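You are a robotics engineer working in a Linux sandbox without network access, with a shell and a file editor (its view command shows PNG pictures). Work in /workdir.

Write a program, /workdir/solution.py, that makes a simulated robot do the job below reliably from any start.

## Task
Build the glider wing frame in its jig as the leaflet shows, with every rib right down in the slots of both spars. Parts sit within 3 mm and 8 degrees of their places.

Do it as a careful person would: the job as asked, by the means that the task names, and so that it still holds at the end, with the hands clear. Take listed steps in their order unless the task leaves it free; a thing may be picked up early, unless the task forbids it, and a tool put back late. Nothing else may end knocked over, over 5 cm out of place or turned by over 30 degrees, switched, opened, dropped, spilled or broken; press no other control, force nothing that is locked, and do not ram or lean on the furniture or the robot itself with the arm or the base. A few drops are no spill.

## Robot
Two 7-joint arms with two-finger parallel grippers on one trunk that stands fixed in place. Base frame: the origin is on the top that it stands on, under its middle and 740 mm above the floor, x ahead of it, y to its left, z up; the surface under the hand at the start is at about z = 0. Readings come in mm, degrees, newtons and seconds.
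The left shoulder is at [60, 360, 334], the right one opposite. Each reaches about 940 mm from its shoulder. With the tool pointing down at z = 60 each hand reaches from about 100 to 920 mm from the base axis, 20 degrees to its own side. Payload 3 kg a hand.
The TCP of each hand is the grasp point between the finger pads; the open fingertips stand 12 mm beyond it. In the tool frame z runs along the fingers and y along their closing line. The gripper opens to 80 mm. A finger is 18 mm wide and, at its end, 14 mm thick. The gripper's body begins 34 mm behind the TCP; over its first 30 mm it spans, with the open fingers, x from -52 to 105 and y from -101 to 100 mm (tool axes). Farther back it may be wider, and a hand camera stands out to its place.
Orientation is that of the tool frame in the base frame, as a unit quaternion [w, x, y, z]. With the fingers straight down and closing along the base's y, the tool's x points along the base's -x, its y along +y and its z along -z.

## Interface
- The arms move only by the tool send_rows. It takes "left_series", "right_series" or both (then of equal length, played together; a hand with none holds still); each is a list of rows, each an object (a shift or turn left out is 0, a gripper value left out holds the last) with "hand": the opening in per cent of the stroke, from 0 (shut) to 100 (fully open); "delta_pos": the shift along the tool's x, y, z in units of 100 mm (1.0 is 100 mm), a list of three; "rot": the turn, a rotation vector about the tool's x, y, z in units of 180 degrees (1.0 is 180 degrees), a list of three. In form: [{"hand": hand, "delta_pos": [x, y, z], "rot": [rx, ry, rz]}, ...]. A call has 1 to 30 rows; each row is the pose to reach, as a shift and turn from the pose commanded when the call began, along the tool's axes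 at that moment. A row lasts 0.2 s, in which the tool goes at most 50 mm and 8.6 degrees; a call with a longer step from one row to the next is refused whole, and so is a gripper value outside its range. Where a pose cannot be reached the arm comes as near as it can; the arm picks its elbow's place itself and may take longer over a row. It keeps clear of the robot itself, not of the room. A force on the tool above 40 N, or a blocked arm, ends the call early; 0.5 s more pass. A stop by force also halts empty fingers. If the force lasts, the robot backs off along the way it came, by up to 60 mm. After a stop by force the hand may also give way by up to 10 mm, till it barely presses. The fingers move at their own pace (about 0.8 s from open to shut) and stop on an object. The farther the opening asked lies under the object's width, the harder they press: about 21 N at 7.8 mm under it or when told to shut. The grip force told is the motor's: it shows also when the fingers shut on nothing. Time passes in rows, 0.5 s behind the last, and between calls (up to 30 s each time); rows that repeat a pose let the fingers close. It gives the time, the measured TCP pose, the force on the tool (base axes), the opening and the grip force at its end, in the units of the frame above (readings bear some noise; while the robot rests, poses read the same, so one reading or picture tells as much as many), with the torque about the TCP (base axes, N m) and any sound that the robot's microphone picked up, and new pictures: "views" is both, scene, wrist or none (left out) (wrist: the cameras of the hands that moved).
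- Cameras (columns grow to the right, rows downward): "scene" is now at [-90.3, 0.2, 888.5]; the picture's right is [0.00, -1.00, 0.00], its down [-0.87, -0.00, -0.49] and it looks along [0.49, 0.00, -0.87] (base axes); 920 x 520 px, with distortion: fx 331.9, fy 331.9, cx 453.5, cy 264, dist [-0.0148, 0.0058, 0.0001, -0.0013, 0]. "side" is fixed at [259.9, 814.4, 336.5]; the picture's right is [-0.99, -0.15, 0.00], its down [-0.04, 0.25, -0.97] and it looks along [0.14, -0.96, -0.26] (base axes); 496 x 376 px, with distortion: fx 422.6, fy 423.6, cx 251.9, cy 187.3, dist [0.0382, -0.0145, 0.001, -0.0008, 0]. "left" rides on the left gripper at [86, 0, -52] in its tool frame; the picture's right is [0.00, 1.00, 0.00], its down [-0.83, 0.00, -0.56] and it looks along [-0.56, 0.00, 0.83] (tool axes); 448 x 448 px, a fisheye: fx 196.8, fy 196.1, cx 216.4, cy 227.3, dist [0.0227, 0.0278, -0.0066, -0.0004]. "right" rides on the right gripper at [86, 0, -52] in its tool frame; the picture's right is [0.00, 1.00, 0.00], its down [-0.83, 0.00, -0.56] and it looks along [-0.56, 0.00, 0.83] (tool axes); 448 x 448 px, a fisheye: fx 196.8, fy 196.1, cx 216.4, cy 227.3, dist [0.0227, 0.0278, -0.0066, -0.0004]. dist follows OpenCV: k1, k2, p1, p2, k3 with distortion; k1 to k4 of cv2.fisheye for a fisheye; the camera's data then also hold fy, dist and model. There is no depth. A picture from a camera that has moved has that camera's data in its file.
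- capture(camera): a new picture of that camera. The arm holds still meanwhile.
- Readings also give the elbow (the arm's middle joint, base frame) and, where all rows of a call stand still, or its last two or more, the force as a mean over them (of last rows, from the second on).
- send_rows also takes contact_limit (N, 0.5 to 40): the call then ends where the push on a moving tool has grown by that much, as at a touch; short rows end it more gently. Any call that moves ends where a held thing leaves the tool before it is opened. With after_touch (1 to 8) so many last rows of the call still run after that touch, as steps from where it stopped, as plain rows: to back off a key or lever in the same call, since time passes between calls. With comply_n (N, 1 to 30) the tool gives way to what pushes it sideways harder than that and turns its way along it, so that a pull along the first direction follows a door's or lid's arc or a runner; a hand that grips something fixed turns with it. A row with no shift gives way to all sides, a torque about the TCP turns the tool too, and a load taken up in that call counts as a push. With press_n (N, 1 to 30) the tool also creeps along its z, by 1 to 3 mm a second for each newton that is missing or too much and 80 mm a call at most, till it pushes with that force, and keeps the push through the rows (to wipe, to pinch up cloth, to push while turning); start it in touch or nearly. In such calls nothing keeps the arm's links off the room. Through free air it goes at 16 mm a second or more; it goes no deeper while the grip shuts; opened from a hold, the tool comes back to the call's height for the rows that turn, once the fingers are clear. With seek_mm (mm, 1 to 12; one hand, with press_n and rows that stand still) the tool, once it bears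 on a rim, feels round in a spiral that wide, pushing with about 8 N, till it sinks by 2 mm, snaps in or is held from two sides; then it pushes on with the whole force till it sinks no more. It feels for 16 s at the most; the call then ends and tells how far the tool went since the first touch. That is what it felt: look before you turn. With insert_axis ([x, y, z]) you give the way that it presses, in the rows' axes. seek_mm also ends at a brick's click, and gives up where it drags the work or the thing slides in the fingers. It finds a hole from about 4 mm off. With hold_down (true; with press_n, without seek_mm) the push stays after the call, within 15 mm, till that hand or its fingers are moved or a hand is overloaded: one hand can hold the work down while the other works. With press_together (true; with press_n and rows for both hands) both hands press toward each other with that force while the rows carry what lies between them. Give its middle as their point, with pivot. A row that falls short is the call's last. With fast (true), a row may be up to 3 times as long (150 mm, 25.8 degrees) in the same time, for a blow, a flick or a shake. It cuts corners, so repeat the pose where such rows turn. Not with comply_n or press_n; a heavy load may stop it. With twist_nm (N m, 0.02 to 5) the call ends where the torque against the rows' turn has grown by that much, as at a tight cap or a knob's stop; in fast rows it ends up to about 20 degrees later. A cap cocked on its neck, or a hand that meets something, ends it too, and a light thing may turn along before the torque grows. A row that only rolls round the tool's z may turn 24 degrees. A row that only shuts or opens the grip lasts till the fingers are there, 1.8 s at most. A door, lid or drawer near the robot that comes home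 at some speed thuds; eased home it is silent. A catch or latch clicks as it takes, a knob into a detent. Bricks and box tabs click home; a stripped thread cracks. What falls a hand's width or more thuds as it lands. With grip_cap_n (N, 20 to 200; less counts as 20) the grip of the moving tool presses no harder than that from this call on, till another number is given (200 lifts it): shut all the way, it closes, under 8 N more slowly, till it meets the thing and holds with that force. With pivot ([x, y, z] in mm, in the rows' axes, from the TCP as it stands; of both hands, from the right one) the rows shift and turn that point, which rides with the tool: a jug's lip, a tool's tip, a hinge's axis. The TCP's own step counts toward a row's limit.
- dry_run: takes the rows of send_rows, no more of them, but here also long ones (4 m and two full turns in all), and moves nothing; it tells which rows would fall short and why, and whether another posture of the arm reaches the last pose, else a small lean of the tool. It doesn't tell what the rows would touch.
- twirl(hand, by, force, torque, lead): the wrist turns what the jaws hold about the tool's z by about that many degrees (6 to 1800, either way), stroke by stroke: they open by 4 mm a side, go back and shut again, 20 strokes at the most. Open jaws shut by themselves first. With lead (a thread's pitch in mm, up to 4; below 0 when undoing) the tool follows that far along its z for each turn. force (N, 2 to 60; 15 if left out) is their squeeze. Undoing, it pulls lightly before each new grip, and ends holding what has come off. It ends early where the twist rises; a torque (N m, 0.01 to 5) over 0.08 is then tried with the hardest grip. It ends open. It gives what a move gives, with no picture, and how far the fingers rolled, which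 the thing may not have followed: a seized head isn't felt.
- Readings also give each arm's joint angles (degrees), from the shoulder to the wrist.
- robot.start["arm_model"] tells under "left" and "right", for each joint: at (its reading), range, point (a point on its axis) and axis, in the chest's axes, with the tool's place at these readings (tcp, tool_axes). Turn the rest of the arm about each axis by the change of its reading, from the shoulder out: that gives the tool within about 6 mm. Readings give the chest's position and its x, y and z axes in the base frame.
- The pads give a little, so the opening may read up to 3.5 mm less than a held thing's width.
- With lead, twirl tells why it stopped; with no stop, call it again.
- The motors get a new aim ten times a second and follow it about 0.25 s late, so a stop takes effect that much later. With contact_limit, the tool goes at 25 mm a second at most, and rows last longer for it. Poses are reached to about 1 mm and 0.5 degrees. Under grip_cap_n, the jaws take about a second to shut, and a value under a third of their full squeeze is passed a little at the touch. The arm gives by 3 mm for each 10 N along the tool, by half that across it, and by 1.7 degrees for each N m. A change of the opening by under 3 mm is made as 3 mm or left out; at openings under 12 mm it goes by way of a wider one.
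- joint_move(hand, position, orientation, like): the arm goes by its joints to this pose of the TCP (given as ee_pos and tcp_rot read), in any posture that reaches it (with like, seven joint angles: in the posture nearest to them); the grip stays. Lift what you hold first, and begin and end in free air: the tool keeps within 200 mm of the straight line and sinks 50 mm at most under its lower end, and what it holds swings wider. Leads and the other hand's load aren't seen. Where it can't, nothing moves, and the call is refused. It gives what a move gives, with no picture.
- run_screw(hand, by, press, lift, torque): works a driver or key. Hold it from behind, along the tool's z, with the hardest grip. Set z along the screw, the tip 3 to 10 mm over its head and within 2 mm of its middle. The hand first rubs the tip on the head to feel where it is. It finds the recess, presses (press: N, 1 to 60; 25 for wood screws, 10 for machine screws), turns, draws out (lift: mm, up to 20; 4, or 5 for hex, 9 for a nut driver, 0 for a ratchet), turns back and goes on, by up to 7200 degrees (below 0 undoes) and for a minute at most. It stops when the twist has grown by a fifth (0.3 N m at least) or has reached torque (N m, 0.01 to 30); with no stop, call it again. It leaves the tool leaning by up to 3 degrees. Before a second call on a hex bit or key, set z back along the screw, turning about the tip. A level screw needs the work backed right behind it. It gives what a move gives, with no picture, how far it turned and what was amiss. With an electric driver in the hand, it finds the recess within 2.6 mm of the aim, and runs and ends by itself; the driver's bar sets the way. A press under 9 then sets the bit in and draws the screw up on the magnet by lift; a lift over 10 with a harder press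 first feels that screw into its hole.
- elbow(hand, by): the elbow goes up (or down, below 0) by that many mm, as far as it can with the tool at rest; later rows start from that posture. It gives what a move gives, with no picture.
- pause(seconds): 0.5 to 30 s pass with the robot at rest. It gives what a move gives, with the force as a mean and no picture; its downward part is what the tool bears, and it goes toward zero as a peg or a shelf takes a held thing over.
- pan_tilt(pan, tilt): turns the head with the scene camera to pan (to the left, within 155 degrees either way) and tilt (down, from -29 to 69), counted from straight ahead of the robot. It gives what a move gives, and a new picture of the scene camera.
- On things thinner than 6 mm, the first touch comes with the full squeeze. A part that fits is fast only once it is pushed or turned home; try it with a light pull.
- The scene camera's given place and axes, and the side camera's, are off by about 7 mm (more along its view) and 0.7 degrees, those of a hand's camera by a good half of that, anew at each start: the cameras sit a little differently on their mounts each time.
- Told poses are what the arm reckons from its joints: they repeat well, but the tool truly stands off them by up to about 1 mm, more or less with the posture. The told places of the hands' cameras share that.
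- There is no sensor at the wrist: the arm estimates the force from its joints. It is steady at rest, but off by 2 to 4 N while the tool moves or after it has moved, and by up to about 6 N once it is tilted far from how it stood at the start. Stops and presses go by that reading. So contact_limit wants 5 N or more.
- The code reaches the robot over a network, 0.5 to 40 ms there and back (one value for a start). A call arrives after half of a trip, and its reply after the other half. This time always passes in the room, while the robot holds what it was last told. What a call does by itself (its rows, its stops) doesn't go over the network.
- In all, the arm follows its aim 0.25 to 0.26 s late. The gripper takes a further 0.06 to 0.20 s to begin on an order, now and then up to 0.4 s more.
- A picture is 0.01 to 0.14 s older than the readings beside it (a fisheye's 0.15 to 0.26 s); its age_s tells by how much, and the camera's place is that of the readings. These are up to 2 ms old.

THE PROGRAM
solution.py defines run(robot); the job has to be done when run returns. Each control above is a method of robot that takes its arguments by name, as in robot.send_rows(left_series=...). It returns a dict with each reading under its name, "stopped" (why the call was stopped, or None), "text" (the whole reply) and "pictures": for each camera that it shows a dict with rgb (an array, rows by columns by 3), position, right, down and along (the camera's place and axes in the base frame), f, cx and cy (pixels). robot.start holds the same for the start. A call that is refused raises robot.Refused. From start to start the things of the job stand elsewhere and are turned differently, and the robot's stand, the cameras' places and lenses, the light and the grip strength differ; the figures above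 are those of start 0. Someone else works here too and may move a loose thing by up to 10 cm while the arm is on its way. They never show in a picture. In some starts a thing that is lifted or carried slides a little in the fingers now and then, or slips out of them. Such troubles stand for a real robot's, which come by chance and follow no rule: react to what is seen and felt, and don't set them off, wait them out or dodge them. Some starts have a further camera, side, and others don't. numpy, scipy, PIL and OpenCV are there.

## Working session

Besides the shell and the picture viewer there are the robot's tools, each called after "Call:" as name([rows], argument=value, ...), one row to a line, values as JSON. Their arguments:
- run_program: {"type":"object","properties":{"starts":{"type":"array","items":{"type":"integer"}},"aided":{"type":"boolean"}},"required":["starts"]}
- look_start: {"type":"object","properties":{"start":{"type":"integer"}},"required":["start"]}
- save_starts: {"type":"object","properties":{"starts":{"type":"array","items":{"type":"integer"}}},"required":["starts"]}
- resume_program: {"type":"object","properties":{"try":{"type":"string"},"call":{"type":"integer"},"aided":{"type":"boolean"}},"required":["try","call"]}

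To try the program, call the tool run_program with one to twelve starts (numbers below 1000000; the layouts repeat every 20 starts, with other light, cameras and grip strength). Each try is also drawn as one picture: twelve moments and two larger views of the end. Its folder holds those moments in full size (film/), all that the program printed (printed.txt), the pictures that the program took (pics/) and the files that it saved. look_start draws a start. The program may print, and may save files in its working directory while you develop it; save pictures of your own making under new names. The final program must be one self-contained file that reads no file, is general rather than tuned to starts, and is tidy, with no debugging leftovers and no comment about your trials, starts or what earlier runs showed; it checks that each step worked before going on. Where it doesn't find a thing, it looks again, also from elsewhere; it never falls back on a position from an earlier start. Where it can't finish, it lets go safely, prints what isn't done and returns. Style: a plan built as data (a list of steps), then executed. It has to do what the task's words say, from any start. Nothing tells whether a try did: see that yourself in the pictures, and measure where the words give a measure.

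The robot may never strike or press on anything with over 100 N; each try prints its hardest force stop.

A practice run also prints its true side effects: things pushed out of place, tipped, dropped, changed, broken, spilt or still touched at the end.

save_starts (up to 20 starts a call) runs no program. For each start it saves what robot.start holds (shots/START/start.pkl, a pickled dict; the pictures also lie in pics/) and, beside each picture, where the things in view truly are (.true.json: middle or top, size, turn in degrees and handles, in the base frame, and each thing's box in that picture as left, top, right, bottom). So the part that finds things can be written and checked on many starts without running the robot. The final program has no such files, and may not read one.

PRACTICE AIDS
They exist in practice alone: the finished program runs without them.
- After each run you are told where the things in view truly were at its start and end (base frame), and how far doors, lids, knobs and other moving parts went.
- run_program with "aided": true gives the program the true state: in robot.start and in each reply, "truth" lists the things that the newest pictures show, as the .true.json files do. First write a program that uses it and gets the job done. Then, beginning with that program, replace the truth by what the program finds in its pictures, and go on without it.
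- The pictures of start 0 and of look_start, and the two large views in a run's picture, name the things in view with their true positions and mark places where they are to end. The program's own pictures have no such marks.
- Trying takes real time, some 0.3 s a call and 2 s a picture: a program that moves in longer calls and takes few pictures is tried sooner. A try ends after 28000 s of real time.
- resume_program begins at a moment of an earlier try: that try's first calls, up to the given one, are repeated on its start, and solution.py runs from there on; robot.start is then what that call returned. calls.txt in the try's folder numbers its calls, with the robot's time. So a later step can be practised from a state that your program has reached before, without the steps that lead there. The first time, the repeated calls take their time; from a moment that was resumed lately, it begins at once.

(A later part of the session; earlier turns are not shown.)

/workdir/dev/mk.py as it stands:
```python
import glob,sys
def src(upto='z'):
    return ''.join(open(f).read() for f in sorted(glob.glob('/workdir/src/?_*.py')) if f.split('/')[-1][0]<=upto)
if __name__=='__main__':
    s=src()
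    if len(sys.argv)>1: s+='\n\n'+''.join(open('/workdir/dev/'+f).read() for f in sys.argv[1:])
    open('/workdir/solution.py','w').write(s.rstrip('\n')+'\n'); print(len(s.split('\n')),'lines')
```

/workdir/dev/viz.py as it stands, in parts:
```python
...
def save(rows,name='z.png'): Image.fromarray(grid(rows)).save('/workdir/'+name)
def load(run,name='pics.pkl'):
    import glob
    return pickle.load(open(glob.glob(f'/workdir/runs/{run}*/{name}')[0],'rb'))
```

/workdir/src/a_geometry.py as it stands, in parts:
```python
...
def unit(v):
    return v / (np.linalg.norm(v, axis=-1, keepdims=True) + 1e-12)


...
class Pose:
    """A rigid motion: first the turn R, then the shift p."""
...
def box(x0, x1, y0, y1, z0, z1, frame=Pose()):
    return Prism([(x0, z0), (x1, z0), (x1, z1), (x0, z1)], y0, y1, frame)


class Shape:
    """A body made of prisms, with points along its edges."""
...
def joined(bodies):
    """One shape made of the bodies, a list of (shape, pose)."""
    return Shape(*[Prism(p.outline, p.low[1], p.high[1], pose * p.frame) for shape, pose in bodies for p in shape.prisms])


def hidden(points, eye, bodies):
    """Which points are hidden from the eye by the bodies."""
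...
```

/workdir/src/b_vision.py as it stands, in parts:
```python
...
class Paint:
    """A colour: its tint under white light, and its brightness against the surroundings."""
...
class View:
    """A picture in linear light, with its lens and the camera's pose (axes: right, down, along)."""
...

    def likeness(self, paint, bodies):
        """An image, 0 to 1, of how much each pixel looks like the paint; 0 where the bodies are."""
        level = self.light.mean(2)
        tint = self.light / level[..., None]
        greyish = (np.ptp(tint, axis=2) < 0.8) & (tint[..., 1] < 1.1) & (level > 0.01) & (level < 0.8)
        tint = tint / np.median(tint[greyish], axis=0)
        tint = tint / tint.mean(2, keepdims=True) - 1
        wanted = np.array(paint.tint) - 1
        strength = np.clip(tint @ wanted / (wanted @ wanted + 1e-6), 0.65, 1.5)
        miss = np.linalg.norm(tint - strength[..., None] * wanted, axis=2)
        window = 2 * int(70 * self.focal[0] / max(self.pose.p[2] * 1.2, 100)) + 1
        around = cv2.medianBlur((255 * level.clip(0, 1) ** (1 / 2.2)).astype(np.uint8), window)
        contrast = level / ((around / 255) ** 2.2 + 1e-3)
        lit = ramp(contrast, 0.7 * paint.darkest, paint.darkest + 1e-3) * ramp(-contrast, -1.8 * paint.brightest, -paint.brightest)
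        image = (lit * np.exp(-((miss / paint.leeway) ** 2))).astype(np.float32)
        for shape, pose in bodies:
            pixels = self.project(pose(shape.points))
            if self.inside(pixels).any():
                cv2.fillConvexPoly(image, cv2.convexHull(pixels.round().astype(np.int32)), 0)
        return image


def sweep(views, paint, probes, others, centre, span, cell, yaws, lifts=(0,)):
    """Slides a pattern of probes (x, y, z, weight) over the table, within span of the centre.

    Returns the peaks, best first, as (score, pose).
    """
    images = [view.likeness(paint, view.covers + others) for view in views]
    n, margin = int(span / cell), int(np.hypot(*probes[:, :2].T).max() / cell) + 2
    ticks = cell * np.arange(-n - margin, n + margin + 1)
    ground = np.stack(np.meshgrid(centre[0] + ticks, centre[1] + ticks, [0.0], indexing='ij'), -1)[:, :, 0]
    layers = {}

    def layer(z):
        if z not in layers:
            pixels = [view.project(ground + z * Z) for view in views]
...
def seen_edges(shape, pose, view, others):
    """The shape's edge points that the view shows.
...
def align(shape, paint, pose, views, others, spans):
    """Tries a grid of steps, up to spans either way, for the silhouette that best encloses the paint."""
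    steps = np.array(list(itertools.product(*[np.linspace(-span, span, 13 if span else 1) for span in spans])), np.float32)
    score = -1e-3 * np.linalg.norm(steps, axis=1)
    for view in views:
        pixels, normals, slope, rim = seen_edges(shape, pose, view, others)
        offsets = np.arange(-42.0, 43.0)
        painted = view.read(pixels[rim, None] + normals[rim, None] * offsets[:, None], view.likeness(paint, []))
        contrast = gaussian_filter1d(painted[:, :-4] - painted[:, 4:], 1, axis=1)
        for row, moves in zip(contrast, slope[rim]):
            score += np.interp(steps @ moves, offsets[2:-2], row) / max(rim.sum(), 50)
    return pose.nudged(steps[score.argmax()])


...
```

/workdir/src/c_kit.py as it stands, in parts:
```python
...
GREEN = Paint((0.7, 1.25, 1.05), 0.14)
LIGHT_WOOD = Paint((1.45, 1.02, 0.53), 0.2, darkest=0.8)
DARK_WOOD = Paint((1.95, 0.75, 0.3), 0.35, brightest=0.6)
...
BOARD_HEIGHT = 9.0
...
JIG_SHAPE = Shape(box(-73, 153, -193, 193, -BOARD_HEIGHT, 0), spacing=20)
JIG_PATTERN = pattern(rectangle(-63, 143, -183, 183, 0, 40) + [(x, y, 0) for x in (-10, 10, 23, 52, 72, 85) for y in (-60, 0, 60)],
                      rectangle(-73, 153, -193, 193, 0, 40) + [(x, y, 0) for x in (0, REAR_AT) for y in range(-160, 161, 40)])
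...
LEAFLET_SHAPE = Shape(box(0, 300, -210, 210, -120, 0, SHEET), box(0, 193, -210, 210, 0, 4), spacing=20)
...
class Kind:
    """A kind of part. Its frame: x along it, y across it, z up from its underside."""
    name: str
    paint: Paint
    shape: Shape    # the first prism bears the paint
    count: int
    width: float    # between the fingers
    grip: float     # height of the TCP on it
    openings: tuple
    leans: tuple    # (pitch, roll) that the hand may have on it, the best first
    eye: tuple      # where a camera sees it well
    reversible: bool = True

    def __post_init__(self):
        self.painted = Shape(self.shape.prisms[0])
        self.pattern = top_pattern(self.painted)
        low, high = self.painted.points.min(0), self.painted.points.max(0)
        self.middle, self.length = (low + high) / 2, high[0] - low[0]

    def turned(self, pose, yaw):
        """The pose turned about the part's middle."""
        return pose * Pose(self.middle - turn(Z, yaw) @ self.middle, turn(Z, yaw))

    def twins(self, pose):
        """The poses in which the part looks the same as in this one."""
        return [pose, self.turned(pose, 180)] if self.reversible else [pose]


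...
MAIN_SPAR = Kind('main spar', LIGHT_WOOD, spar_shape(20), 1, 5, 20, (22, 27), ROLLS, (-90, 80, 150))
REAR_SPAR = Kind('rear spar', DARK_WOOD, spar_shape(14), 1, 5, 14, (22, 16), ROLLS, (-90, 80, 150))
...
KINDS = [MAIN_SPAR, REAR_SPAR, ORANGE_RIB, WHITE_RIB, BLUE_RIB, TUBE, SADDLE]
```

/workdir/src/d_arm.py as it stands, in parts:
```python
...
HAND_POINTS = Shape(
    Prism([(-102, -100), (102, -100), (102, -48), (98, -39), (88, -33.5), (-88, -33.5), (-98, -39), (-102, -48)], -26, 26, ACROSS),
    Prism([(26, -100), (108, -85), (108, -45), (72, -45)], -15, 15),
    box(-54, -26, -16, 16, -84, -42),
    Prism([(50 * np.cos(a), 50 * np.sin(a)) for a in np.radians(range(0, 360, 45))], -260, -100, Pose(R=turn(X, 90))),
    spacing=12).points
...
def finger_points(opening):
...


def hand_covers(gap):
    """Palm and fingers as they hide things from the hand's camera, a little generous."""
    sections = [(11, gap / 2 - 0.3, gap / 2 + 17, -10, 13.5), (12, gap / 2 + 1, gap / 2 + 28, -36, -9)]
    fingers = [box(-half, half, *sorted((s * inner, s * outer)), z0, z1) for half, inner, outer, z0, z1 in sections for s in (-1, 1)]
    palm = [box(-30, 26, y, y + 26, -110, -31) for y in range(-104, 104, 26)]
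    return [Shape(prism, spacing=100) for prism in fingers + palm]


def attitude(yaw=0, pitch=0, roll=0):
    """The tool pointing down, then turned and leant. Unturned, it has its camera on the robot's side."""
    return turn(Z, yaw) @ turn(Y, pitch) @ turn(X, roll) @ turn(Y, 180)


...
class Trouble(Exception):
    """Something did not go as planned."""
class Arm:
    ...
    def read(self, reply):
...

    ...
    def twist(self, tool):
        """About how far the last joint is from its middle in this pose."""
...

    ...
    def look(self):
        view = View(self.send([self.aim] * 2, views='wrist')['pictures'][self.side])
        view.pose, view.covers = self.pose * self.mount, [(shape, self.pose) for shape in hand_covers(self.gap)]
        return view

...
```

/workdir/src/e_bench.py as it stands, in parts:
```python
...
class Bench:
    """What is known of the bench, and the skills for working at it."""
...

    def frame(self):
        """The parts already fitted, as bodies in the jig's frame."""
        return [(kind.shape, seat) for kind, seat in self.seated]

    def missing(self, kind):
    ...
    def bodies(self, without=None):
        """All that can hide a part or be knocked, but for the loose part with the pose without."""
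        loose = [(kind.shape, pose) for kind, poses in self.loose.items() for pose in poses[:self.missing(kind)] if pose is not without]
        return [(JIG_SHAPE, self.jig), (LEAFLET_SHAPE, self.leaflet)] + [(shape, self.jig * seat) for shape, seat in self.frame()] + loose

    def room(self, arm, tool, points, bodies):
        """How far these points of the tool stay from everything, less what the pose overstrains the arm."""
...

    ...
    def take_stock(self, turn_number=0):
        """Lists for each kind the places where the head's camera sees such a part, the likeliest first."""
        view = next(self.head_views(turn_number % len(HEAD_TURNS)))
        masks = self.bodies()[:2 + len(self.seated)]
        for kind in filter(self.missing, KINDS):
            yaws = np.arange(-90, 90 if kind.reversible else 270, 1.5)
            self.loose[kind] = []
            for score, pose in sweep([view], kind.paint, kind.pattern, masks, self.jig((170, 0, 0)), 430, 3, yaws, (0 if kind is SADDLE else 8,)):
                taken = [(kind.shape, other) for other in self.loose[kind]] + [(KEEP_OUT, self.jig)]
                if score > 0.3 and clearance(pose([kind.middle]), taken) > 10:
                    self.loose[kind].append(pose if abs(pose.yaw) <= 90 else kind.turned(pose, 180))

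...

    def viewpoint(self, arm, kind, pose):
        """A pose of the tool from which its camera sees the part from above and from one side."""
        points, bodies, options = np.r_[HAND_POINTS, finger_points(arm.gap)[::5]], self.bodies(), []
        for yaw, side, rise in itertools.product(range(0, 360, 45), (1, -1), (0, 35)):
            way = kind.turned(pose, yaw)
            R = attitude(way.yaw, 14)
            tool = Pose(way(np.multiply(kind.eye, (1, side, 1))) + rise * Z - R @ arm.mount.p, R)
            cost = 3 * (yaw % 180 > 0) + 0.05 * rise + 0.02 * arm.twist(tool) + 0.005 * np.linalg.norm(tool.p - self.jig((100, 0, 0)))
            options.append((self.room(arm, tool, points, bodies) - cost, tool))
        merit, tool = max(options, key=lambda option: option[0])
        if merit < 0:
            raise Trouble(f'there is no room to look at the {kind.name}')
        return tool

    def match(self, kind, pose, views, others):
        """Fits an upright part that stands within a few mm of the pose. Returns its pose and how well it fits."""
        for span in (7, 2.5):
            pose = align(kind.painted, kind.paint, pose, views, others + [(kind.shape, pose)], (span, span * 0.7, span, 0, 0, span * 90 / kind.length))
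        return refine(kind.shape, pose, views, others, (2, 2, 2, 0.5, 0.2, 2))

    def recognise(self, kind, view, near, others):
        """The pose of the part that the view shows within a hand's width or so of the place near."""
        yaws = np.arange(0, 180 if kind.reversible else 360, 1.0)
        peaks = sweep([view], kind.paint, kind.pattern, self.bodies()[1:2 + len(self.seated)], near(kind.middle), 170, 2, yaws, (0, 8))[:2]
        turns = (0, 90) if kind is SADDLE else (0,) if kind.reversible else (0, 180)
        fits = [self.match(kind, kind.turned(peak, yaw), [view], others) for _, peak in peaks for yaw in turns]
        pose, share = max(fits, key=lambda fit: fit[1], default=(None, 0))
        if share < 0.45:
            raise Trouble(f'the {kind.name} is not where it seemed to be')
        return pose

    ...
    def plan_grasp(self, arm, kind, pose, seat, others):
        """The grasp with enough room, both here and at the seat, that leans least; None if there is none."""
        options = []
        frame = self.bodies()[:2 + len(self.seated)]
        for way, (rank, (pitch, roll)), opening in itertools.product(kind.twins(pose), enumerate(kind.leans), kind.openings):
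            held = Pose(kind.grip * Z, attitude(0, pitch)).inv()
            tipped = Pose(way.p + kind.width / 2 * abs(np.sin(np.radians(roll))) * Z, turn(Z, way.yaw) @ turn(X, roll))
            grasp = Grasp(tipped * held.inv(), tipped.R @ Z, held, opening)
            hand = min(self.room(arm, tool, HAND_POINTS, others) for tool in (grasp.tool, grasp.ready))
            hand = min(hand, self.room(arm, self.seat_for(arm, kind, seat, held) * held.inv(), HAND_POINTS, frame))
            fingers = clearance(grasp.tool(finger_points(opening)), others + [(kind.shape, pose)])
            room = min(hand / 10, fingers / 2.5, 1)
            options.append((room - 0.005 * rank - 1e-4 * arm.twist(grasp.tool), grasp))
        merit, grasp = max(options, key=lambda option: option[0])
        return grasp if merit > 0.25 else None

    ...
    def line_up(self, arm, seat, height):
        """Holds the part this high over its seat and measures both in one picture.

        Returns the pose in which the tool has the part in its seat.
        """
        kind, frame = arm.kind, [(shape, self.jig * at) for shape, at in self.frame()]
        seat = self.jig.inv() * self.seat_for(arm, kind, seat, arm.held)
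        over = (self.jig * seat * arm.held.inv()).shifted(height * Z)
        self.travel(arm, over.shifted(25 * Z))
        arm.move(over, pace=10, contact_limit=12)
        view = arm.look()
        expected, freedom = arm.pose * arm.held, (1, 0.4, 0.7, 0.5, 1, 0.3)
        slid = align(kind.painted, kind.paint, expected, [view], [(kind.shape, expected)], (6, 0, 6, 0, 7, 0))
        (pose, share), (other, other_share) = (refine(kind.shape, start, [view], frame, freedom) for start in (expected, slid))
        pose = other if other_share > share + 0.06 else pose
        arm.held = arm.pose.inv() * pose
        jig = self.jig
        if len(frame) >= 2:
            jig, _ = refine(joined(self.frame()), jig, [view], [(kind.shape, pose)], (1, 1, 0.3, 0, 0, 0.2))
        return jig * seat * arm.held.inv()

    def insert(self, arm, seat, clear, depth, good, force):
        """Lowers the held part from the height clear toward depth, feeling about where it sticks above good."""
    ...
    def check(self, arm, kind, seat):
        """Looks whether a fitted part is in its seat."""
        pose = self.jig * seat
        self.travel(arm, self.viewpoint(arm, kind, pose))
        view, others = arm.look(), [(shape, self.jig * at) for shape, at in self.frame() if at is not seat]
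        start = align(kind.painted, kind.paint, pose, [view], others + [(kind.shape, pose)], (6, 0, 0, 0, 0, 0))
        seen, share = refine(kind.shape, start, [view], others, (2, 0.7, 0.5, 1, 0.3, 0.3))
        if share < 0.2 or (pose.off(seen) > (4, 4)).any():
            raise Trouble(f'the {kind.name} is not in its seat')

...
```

```bash
cd /workdir; cat runs/030*/log.txt; cat > dev/dv.py <<'E'
import sys,glob,pickle; sys.path.insert(0,'/workdir/dev')
import mk
from viz import save
exec(mk.src('f'))
np.set_printoptions(suppress=True,precision=2,linewidth=200)
KN={k.name:k for k in KINDS}
def loadrun(run):
    D=pickle.load(open(glob.glob(f'/workdir/runs/{run}*/dev.pkl')[0],'rb')); V=[]
    for d in D['views']:
        v=View(dict(position=d['p'],right=d['R'][:,0],down=d['R'][:,1],along=d['R'][:,2],f=d['focal'][0],fy=d['focal'][1],cx=d['centre'][0],cy=d['centre'][1],dist=d['dist'],model='fisheye' if d['fisheye'] else '',rgb=d['rgb']))
        if d['tool']: v.tool=Pose(*d['tool'][:2]); v.gap=d['tool'][2]; v.covers=[(s,v.tool) for s in hand_covers(v.gap)]
        V.append(v)
    EV=[(n,vs,Pose(*a),Pose(*b),[(KN[k].shape,Pose(p,R)) for k,p,R in o]) for n,vs,a,b,o in D['ev']]
    return V,EV
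def draw(v,items=(),k=2,gain=1.0,others=[],im=None,crop=None):
    im=np.clip(cv2.resize(v.rgb if im is None else im,None,fx=k,fy=k,interpolation=cv2.INTER_CUBIC)*gain,0,255).astype(np.uint8)
    for (shape,pose),col in zip(items,[(255,0,0),(0,255,0),(0,255,255),(255,0,255)]*9):
        px,_,_,rim=seen_edges(shape,pose,v,others)
        for p in px: cv2.circle(im,tuple(((p+.5)*k-.5).round().astype(int).tolist()),0 if k<3 else 1,col,-1)
    if crop: im=im[crop[0]*k:crop[1]*k,crop[2]*k:crop[3]*k]
    return np.ascontiguousarray(im[::-1,::-1]) if v.fisheye else im
def like(v,paint,masks=[]): return np.repeat((255*v.likeness(paint,v.covers+masks))[...,None],3,2).astype(np.uint8)
def P(pose): return '%s%s' % (pose.p.round(1), np.degrees(Rotation.from_matrix(pose.R).as_euler('xyz')).round(1))
E
cd dev; python - <<'E'
from dv import *
V,EV=loadrun('030')
n,vs,a,b,o=EV[-1]; v=V[vs[0]]
save([[draw(v,[(KN[n].shape,b)]),draw(v,im=like(v,LIGHT_WOOD))]])
E
```

```text
   0.0 STEP find the jig call 0 cpu 1
   1.1     lines v [0] [246.2 -43.8   9. ][0.  0.  0.5] step [ 0.22 -1.82 -0.    0.    0.    0.51] share 0.97
   1.1 STEP draw the hands back call 1 cpu 1
   5.1 STEP find the leaflet call 3 cpu 1
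   6.2   leaflet [540. -56.   0.][0. 0. 1.]
   6.2 STEP calibrate the left hand's camera call 4 cpu 2
  20.4     lines v [1, 2, 3, 4] [254.5 -55.    9.1][ 0.  0. -0.] step [-2.17 -0.66  0.06  0.    0.    0.48] share 1.00
  20.4   bias [ 0.    0.   -0.06] mount [ 86.7   0.2 -47.7][-34.1  -0.   89.7]
  23.8 STEP calibrate the right hand's camera call 13 cpu 3
  36.6     lines v [5, 6, 7, 8] [254.6 -55.    9.1][ 0.  -0.   0.1] step [ 1.51 -3.01  0.06  0.   -0.    0.15] share 1.00
  36.6   bias [-0.01  0.01 -0.06] mount [ 86.3   0.4 -57.4][-34.3   0.   89.7]
  40.7 STEP calibrate the head's camera call 22 cpu 3
  41.7     lines v [9] [247.5 -43.4   9. ][0.  0.  0.4] step [-1.52 -1.32 -0.    0.    0.   -1.07] share 0.96
  41.7     lines v [9] [254.5 -55.    9. ][ 0.  0. -0.] step [ 0. -0. -0.  0. -0.  0.] share 1.00
  41.7 STEP measure where the leaflet stands call 23 cpu 4
  43.1   leaflet [552. -70.   0.][0. 0. 0.]
  43.1 STEP find the parts call 24 cpu 5
  45.5   stock main spar [(521.0, -55.0, -90), (854.0, -427.0, -26), (854.0, 239.0, 30), (491.0, -46.0, 88)]
  45.5   stock rear spar [(482.0, -58.0, -90), (515.0, -58.0, -90), (293.0, -391.0, 2), (842.0, -358.0, -14)]
  45.5   stock orange rib [(332.0, 242.0, 2), (332.0, -397.0, -2), (284.0, -361.0, -6), (434.0, 242.0, -15)]
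  45.5   stock white rib [(335.0, 197.0, 2), (323.0, -311.0, 3), (-20.0, 279.0, -15), (809.0, 314.0, -3)]
  45.5   stock blue rib [(332.0, 287.0, 2), (335.0, -352.0, -2), (422.0, 283.0, -21)]
  45.5   stock carbon tube [(449.0, -55.0, -90), (74.0, 26.0, -4), (500.0, -460.0, 0), (842.0, 338.0, 63)]
  45.5   stock servo saddle [(596.0, -388.0, 75), (764.0, -352.0, -2), (815.0, -370.0, 15), (509.0, 59.0, -80)]
  45.5 STEP rear spar into the jig call 25 cpu 7
  51.9     refine rear spar v [10] [489.   -6.7   2.7][ 0.4 -0.  89.9] step [ 0.43  1.44  0.33  0.39 -0.01 -0.39] share 0.61
  51.9     refine rear spar v [10] [485.1 -54.9   9.5][ 0.2 -0.  90. ] step [ 0.71  2.26  1.12  0.21 -0.04  0.  ] share 0.74
  51.9     grasp ('[483.1 -54.9  23.7][  8.  -0. -90.]', 22)
  54.8     refine rear spar v [10, 11] [485.1 -55.7   9.3][ 0.4  0.1 89.9] step [ 1.51  0.79 -2.49  0.2   0.11 -0.44] share 0.66
  54.8     grasp ('[483.2 -55.7  23.5][  8.    0.  -90.1]', 22)
  62.2   took rear spar gap 4.5 slip [-0.26  0.    0.05  0.    0.14  0.  ] call 34
  66.3     refine rear spar v [12] [316.6 -54.7  29.6][  0.    0.3 -90.3] step [ 0.04  0.24  0.59 -0.08  0.25 -0.1 ] share 0.98
  66.3     refine rear spar v [12] [316.5 -59.5  28.9][ -0.   -4.6 -90. ] step [-0.14  0.14 -0.06 -0.07 -0.01  0.12] share 0.59
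  66.3   home [316.3 -55.1  22.4][  0.1  -0.4 -89.9] gap 4.5 call 37
  74.6     press 316,-55 -> -0.0 | 11.4/0 8.3/0 5.8/1 2.5/-0 0.3/1 -0.0/8 -0.0/14 0.5/-2 | xy [ 0.12 -0.31]
  79.3     refine rear spar v [13] [316.8 -54.3   9.1][ 0.5 -0.1 89.9] step [ 0.62 -0.21  0.14  0.54 -0.08 -0.05] share 0.87
  79.3 STEP main spar into the jig call 50 cpu 9
  82.0     refine main spar v [14] [409.6 -37.7  -1.7][ 0.  -0.  89.9] step [ 0.08 -0.68 -0.55  0.05 -0.   -0.12] share 0.45
  82.0     refine main spar v [14] [407.5  65.5 -10. ][ 0.1 -0.  89.4] step [ 0.07 -0.77 -0.5   0.08 -0.   -0.59] share 0.41
  82.0 TROUBLE the main spar is not where it seemed to be
  82.0 END cpu 10
```

View /workdir/z.png

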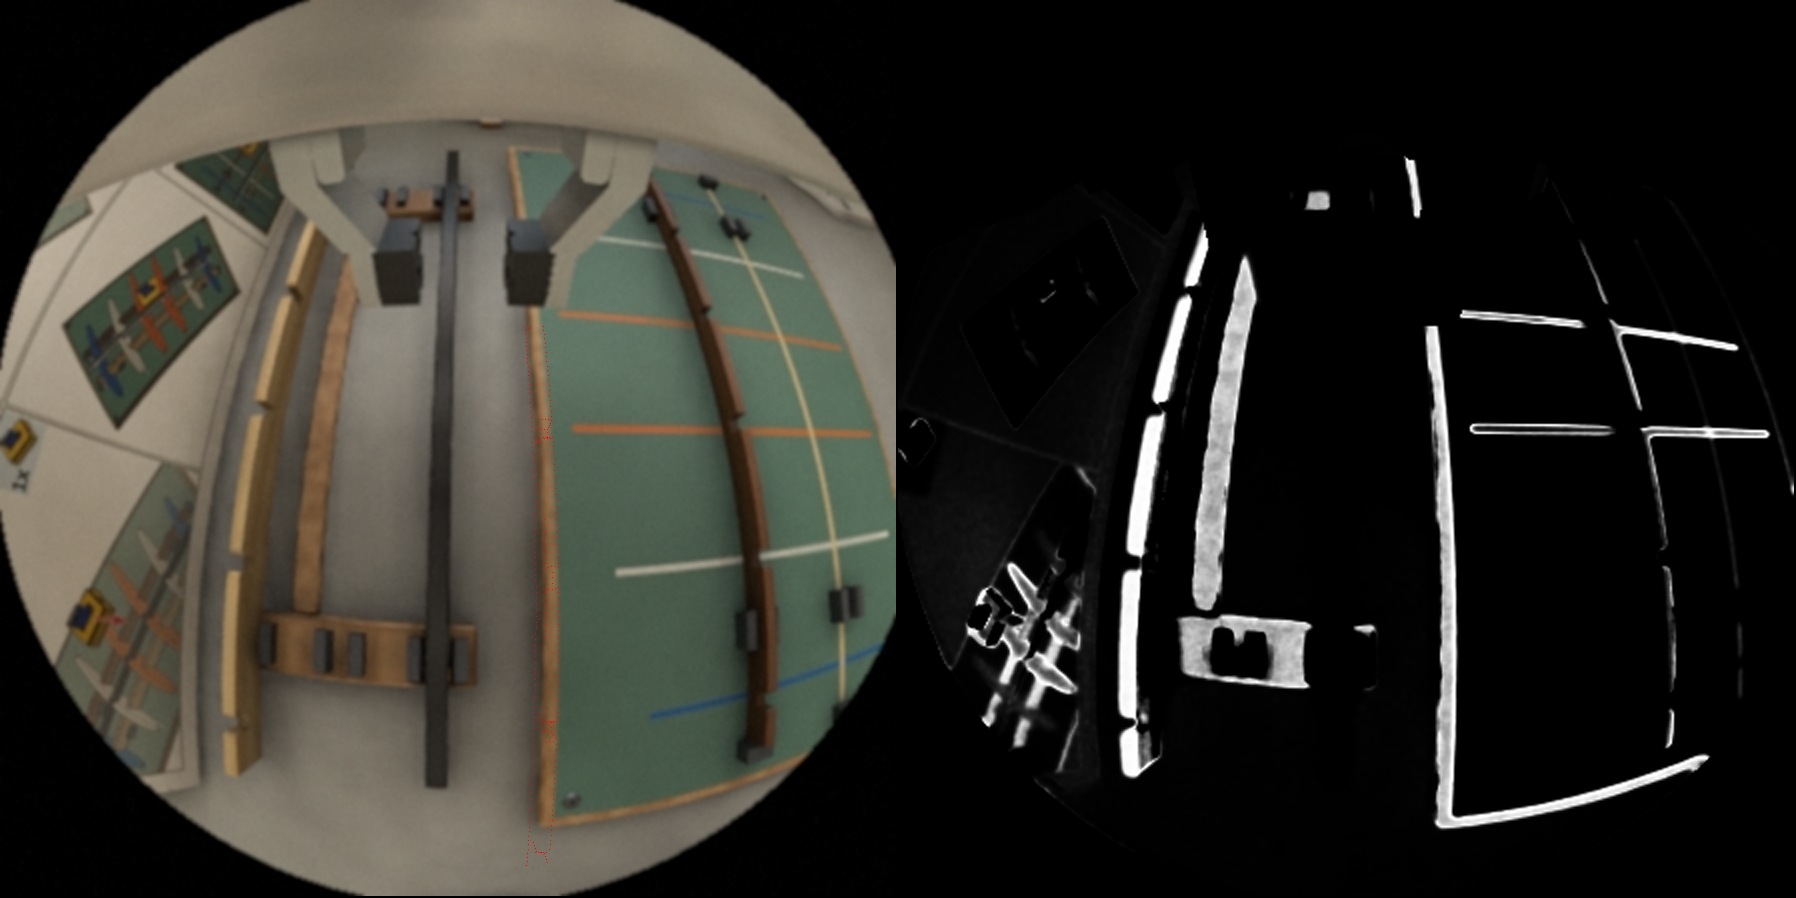

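```bash
cd /workdir; python - <<'E'
p='src/b_vision.py'; s=open(p).read()
i=s.index('        image = (lit * np.exp('); j=s.index('def sweep(')
s=s[:i]+'''        return (lit * np.exp(-((miss / paint.leeway) ** 2))).astype(np.float32)

    def uncovered(self, bodies):
        """An image that is 0 where the hand or the bodies are, and 1 elsewhere."""
        height, width = self.rgb.shape[:2]
        pixels = np.stack(np.meshgrid(np.arange(1.0, width, 3), np.arange(1.0, height, 3)), -1)
        lens = cv2.fisheye if self.fisheye else cv2
        rays = lens.undistortPoints(((pixels - self.centre) / self.focal).reshape(-1, 1, 2), np.eye(3), self.dist)[:, 0]
        far = self.pose(2000 * unit(np.c_[rays, np.ones(len(rays))]))
        free = ~hidden(far, self.pose.p, self.covers + bodies).reshape(pixels.shape[:2])
        return cv2.erode(free.repeat(3, 0).repeat(3, 1)[:height, :width].astype(np.uint8), np.ones((3, 3), np.uint8))


'''+s[j:]
s=s.replace('''    def likeness(self, paint, bodies):
        """An image, 0 to 1, of how much each pixel looks like the paint; 0 where the bodies are."""''','''    def likeness(self, paint):
        """An image, 0 to 1, of how much each pixel looks like the paint."""''')
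s=s.replace("images = [view.likeness(paint, view.covers + others) for view in views]","images = [view.likeness(paint) * view.uncovered(others) for view in views]")
s=s.replace("view.likeness(paint, [])","view.likeness(paint)")
s=s.replace("np.arange(1.0, width, 3), np.arange(1.0, height, 3)","np.arange(1.0, width + 1, 3), np.arange(1.0, height + 1, 3)")
open(p,'w').write(s)
p='src/c_kit.py'; s=open(p).read()
s=s.replace("Paint((1.45, 1.02, 0.53), 0.2, darkest=0.8)","Paint((1.45, 1.02, 0.53), 0.2, darkest=0.4)")
open(p,'w').write(s)
p='src/d_arm.py'; s=open(p).read()
i=s.index('def hand_covers'); j=s.index('def attitude')
s=s[:i]+'''def hand_cover(gap):
    """Palm and fingers as they hide things from the hand's camera, a little generous."""
    sections = [(11, gap / 2 - 0.3, gap / 2 + 17, -10, 13.5), (12, gap / 2 + 1, gap / 2 + 28, -36, -9)]
    fingers = [box(-half, half, *sorted((s * inner, s * outer)), z0, z1) for half, inner, outer, z0, z1 in sections for s in (-1, 1)]
    return Shape(*fingers, box(-30, 26, -104, 104, -110, -31), spacing=100)


'''+s[j:]
s=s.replace("[(shape, self.pose) for shape in hand_covers(self.gap)]","[(hand_cover(self.gap), self.pose)]")
open(p,'w').write(s)
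p='dev/dv.py'; s=open(p).read()
s=s.replace("[(s,v.tool) for s in hand_covers(v.gap)]","[(hand_cover(v.gap),v.tool)]").replace("v.likeness(paint,v.covers+masks)","v.likeness(paint)*(.25+.75*v.uncovered(masks))+40*(1-v.uncovered(masks))")
open(p,'w').write(s)
E
cd dev; python - <<'E'
from dv import *
import time
V,EV=loadrun('030')
n,vs,a,b,o=EV[-1]; v=V[vs[0]]
L=(LEAFLET_SHAPE,Pose((552,-70,0))); J=(JIG_SHAPE,Pose((254.5,-55,9)))
t=time.time(); pk=sweep([v],LIGHT_WOOD,MAIN_SPAR.pattern,[L],(521,-55),170,2,np.arange(0,180,1.),(0,8)); print(time.time()-t)
fits=[]
for s,p in pk[:4]:
    f=Bench.match(None,MAIN_SPAR,p,[v],[L,J]+o); print('%.2f'%s,P(p),P(f[0]),f[1]); fits.append(f[0])
r=[e for e in EV if e[1]==[10,11]][0]
save([[draw(v,[(KN[n].shape,fits[0])]),draw(v,im=like(v,LIGHT_WOOD,[L]))],[draw(V[10],[(REAR_SPAR.shape,r[3])],others=r[4]),draw(V[11],[(REAR_SPAR.shape,r[3])],others=r[4])]])
E
```

```text
0.28762030601501465
0.65 [521. -31.   0.][ 0.  0. 89.] [521.7 -37.5   9.1][ 0.1  0.  89.9] 0.6653696498054474
0.64 [523.  29.   0.][ 0.  0. 88.] [521.7  29.2   9.2][ 0.1  0.  89.9] 0.7
0.64 [521.  -7.   0.][ 0.  0. 90.] [521.4 -14.7   9.5][ 0.1 -0.  89.9] 0.65
0.63 [521.  45.   0.][ 0.  0. 90.] [522.7  38.    7.7][ 0.1  0.  89.8] 0.6479400749063671
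```

View /workdir/z.png

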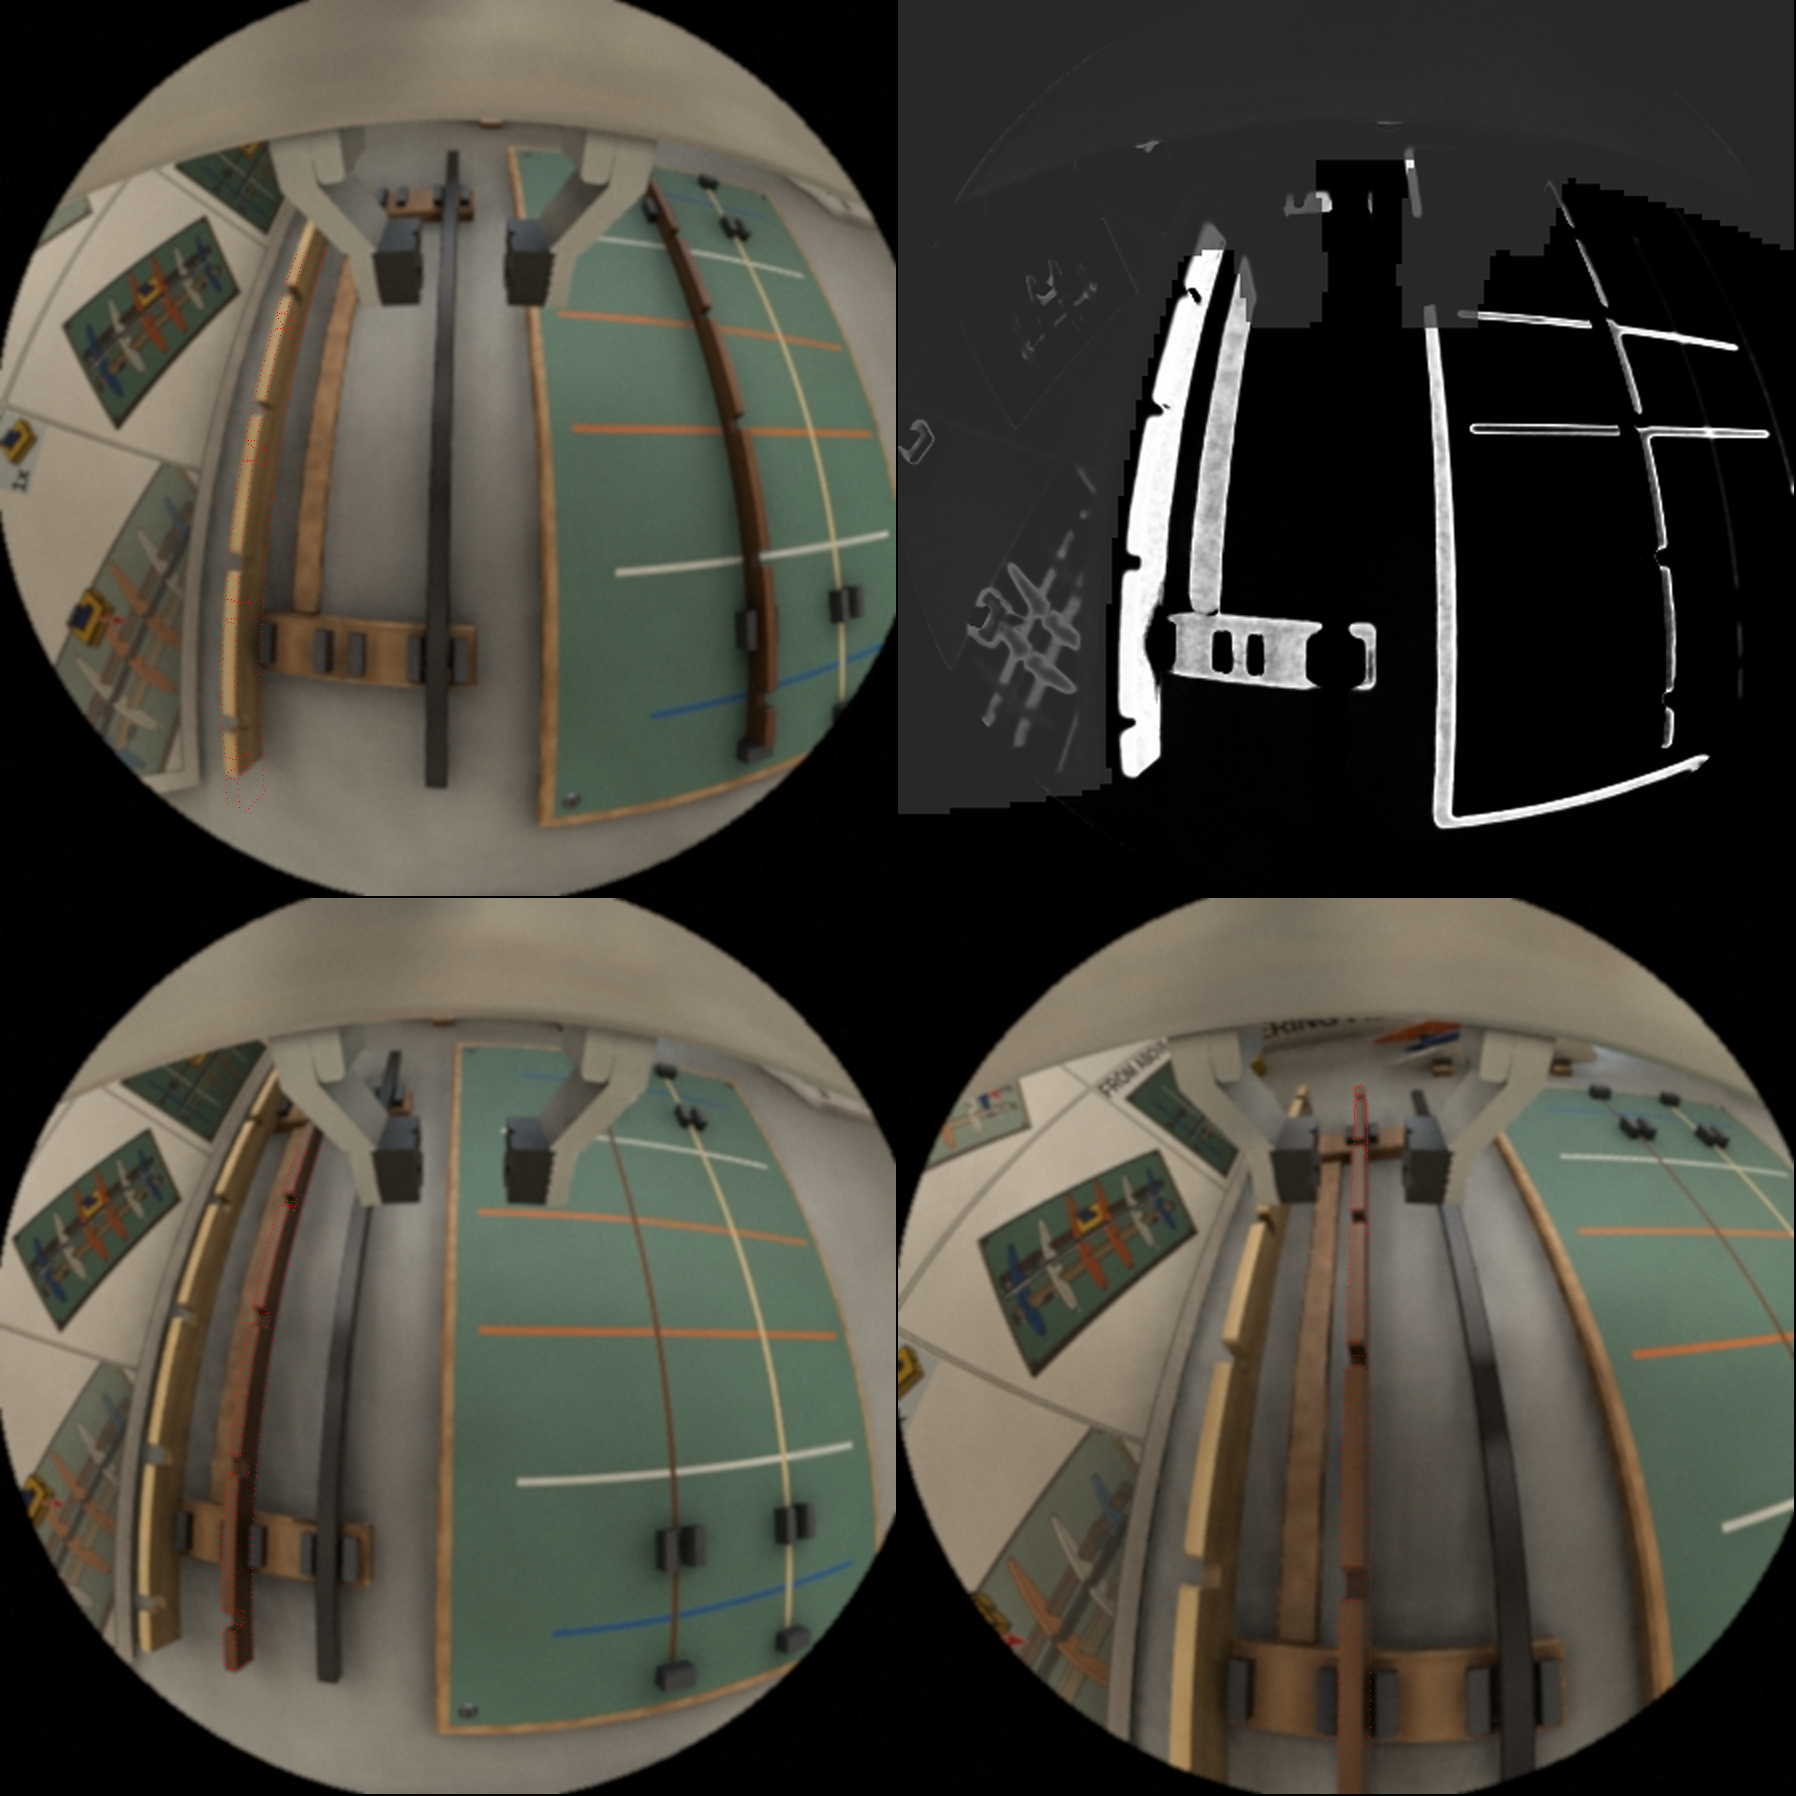

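```bash
cd /workdir; python - <<'E'
import re
p='src/c_kit.py'; s=open(p).read()
s=s.replace("    eye: tuple      # where a camera sees it well\n","")
s=re.sub(r", \((30|-90|-130|-50), (75|80|70|50), 1[45]0\)","",s)
s=s.replace("JIG_PATTERN = ","JIG_RIM = Shape(*[box(x, x + 4, -193, 193, -BOARD_HEIGHT, 0) for x in (-73, 149)], spacing=1000)\nJIG_PATTERN = ")
open(p,'w').write(s)
p='src/e_bench.py'; s=open(p).read()
i=s.index('    def viewpoint('); j=s.index('    def match(')
s=s[:i]+'''    def viewpoint(self, arm, kind, pose):
        """A pose of the tool from which its camera sees the whole part, from above and from one side."""
        points, bodies, cover = np.r_[HAND_POINTS, finger_points(arm.gap)[::5]], self.bodies(), hand_cover(arm.gap)
        part, options = pose(kind.shape.points[::7]), []
        for yaw, pitch, side, height in itertools.product(range(0, 360, 45), (0, 14), (75, -75), (140, 175)):
            R = attitude(pose.yaw + yaw, pitch)
            tool = Pose(pose(kind.middle + side * Y) + height * Z - R @ arm.mount.p, R)
            camera = tool * arm.mount
            seen = (unit(part - camera.p) @ camera.R[:, 2] > 0.55) & ~hidden(part, camera.p, [(cover, tool)])
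            cost = 30 * (1 - seen.mean()) + 0.03 * (height - 140) + 0.01 * arm.twist(tool) + 0.005 * np.linalg.norm(tool.p - self.jig((100, 0, 0)))
            options.append((self.room(arm, tool, points, bodies) - cost, tool))
        merit, tool = max(options, key=lambda option: option[0])
        if merit < 0:
            raise Trouble(f'there is no room to look at the {kind.name}')
        return tool

'''+s[j:]
s=s.replace('''    def frame(self):
        """The parts already fitted, as bodies in the jig's frame."""
        return [(kind.shape, seat) for kind, seat in self.seated]
''','''    def fitted(self):
        """The parts already in their seats, as bodies."""
        return [(kind.shape, self.jig * seat) for kind, seat in self.seated]

    def fixed(self):
        return [(JIG_SHAPE, self.jig), (LEAFLET_SHAPE, self.leaflet)] + self.fitted()

    def lookalikes(self):
        """What has the colours of loose parts but is none."""
        return [(JIG_RIM, self.jig), (LEAFLET_SHAPE, self.leaflet)] + self.fitted()
''')
s=s.replace("return [(JIG_SHAPE, self.jig), (LEAFLET_SHAPE, self.leaflet)] + [(shape, self.jig * seat) for shape, seat in self.frame()] + loose","return self.fixed() + loose")
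s=s.replace("masks = self.bodies()[:2 + len(self.seated)]","masks = self.fixed()")
s=s.replace("self.bodies()[1:2 + len(self.seated)]","self.lookalikes()")
s=s.replace("frame = self.bodies()[:2 + len(self.seated)]","frame = self.fixed()")
s=s.replace("[(shape, self.jig * at) for shape, at in self.frame()]","self.fitted()")
s=s.replace("joined(self.frame())","joined([(kind.shape, at) for kind, at in self.seated])")
s=s.replace("[(shape, self.jig * at) for shape, at in self.frame() if at is not seat]","[(other.shape, self.jig * at) for other, at in self.seated if at is not seat]")
s=s.replace("fits = [self.match(kind, kind.turned(peak, yaw), [view], others) for _, peak in peaks for yaw in turns]","fits = [self.match(kind, kind.turned(start, yaw), [view], others) for start in [near] + [peak for _, peak in peaks] for yaw in turns]")
s=s.replace("pose, share = max(fits, key=lambda fit: fit[1], default=(None, 0))","pose, share = max(fits, key=lambda fit: fit[1])")
open(p,'w').write(s)
p='dev/log.py'; s=open(p).read()
open(p,'w').write(s)
E
python dev/mk.py log.py
```

```text
1162 lines
```

Call:
run_program(starts=[0], aided=true)

```text
start 0: the program ran to its end; ended at 168 s after 145 calls; force stops 1, the hardest at 40 N; side effects: wg rear is still touched; picture: runs/031_start0/film.png
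truly, at the start (base frame, mm): main spar middle [521.0, -55.0, 20.0], turned -90.0 degrees; rear spar middle [485.0, -55.0, 17.0], turned -90.0 degrees; wing rib middle [367.0, 290.0, 22.0], turned -90.0 degrees; wing rib middle [375.0, 245.0, 24.0], turned -90.0 degrees; wing rib middle [371.0, 200.0, 23.0], turned -90.0 degrees; wing rib middle [371.0, -310.0, 23.0], turned -90.0 degrees; wing rib middle [367.0, -355.0, 22.0], turned -90.0 degrees; wing rib middle [375.0, -400.0, 24.0], turned -90.0 degrees; carbon tube middle [449.0, -55.0, 14.0], turned -90.0 degrees; servo saddle middle [614.0, -390.0, 20.0], turned -166.0 degrees; leaflet middle [649.0, -71.0, 133.0], turned -90.0 degrees; balsa carton middle [500.0, 420.0, 30.0], turned 0.0 degrees; film carton middle [500.0, -530.0, 30.0], turned 180.0 degrees
truly, at the end (base frame, mm): main spar middle [521.0, -55.0, 20.0], turned -90.0 degrees; rear spar middle [317.0, -62.0, 60.0], turned -90.0 degrees; wing rib middle [367.0, 290.0, 22.0], turned -90.0 degrees; wing rib middle [375.0, 245.0, 24.0], turned -90.0 degrees; wing rib middle [371.0, 200.0, 23.0], turned -90.0 degrees; wing rib middle [371.0, -310.0, 23.0], turned -90.0 degrees; wing rib middle [367.0, -355.0, 22.0], turned -90.0 degrees; wing rib middle [375.0, -400.0, 24.0], turned -90.0 degrees; carbon tube middle [449.0, -55.0, 14.0], turned -90.0 degrees; servo saddle middle [614.0, -390.0, 20.0], turned -166.0 degrees; film carton middle [500.0, -530.0, 30.0], turned 180.0 degrees; leaflet middle [649.0, -71.0, 133.0], turned -90.0 degrees
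rear spar into the jig: the rear spar does not go into its seat
Not done: rear spar into the jig; main spar into the jig; right orange rib into both spars; left orange rib into both spars; right white rib into both spars; left white rib into both spars; right blue rib into both spars; left blue rib into both spars; every rib right down; carbon tube into the notches; servo saddle astride the rear spar; hands clear
```

```bash
cd /workdir; sed -n '/rear spar into/,$p' runs/031*/log.txt | cut -c1-220 | head -24; cd dev; python - <<'E'
from dv import *
V,EV=loadrun('031')
r=[e for e in EV if e[1]==[10,11]][0]
h=[e for e in EV if e[1]==[12]][0]
save([[draw(V[10],[(REAR_SPAR.shape,r[3])],others=r[4]),draw(V[10],im=like(V[10],DARK_WOOD))],[draw(V[11],[(REAR_SPAR.shape,r[3])],others=r[4]),draw(V[12],[(REAR_SPAR.shape,h[3])])]])
E
```

```text
  45.8 STEP rear spar into the jig call 25 cpu 8
  51.7     refine rear spar v [10] [483.8 -61.8  11.9][ -0.   0. -90.] step [-0.59 -0.79 -1.21 -0.05  0.02 -0.27] share 0.58
  51.7     refine rear spar v [10] [487.6 -48.1   5. ][ 0.5 -0.  90. ] step [-0.02  1.29  0.31  0.47 -0.    0.06] share 0.65
  51.7     refine rear spar v [10] [488.3 -22.8   3.6][ 0.5 -0.  90. ] step [ 0.44  1.37  0.76  0.48 -0.    0.11] share 0.56
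  51.7     grasp ('[485.6 -48.1  19.2][  8.  -0. -90.]', 16)
  56.8     refine rear spar v [10, 11] [485.  -47.7   9.4][ 0.6  0.1 89.9] step [ 1.57  0.9  -0.25  0.09  0.13 -0.38] share 0.62
  56.8     grasp ('[483.1 -47.7  23.6][  8.    0.  -90.1]', 22)
  64.8   took rear spar gap 4.5 slip [-0.28  0.    0.18  0.   -0.02  0.  ] call 34
  69.0     refine rear spar v [12] [316.6 -55.2  28.9][ -0.1   0.2 -89.9] step [ 0.    0.2  -0.05 -0.08  0.34 -0.08] share 0.83
  69.0     refine rear spar v [12] [316.5 -55.2  26. ][ -0.   -1.3 -89.8] step [ 0.07  0.07  0.04 -0.03  0.04  0.04] share 0.63
  69.0   home [316.4 -55.2  22.9][  0.1  -0.3 -89.9] gap 4.5 call 37
  75.3     press 316,-55 -> 3.7 | 11.5/-0 8.4/-1 5.5/1 3.7/4 3.7/12 3.8/1 | xy [-0.05  0.13]
  79.6     press 318,-55 -> 3.7 | 3.7/2 3.7/12 3.7/15 3.7/1 | xy [-0.05 -0.57]
  83.1     press 315,-55 -> 4.7 | 4.7/6 4.7/12 4.9/1 | xy [ 0.55 -0.07]
  88.4     press 316,-54 -> 3.5 | 3.7/1 3.5/10 3.5/12 3.5/15 3.5/1 | xy [ 0.25 -0.37]
  90.3    ## call 61 stopped in row 2 (left hand): the force on the tool passed its limit at 40 N (the readings are from after the stop); the commanded pose is now the measured one []
  91.0     press 316,-57 -> 3.8 | 3.8/0 3.8/0 | xy [0.05 0.73]
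  94.5     press 319,-55 -> 4.5 | 4.5/5 4.5/15 4.7/1 | xy [-0.05 -0.37]
  98.0     press 314,-55 -> 4.6 | 4.6/6 4.6/13 4.8/2 | xy [ 0.75 -0.47]
 103.2     refine rear spar v [13] [316.9 -54.6  28.7][ -0.1  -0.3 -90. ] step [-0.27  0.01 -0.31 -0.02 -0.31 -0.13] share 0.82
 103.2     refine rear spar v [13] [316.7 -55.9  23. ][ -0.    1.1 -90.1] step [-0.04 -0.18  0.08  0.06 -0.02 -0.19] share 0.46
 103.2   home [316.3 -55.6  23.2][  0.1  -0.  -89.8] gap 4.5 call 74
 110.4     press 316,-56 -> 3.2 | 11.2/0 8.3/0 5.3/-1 3.2/2 3.2/12 3.2/14 3.2/0 | xy [0.16 0.27]
 113.8     press 318,-56 -> 3.2 | 3.2/2 3.2/12 3.2/2 | xy [-0.24  0.17]
```

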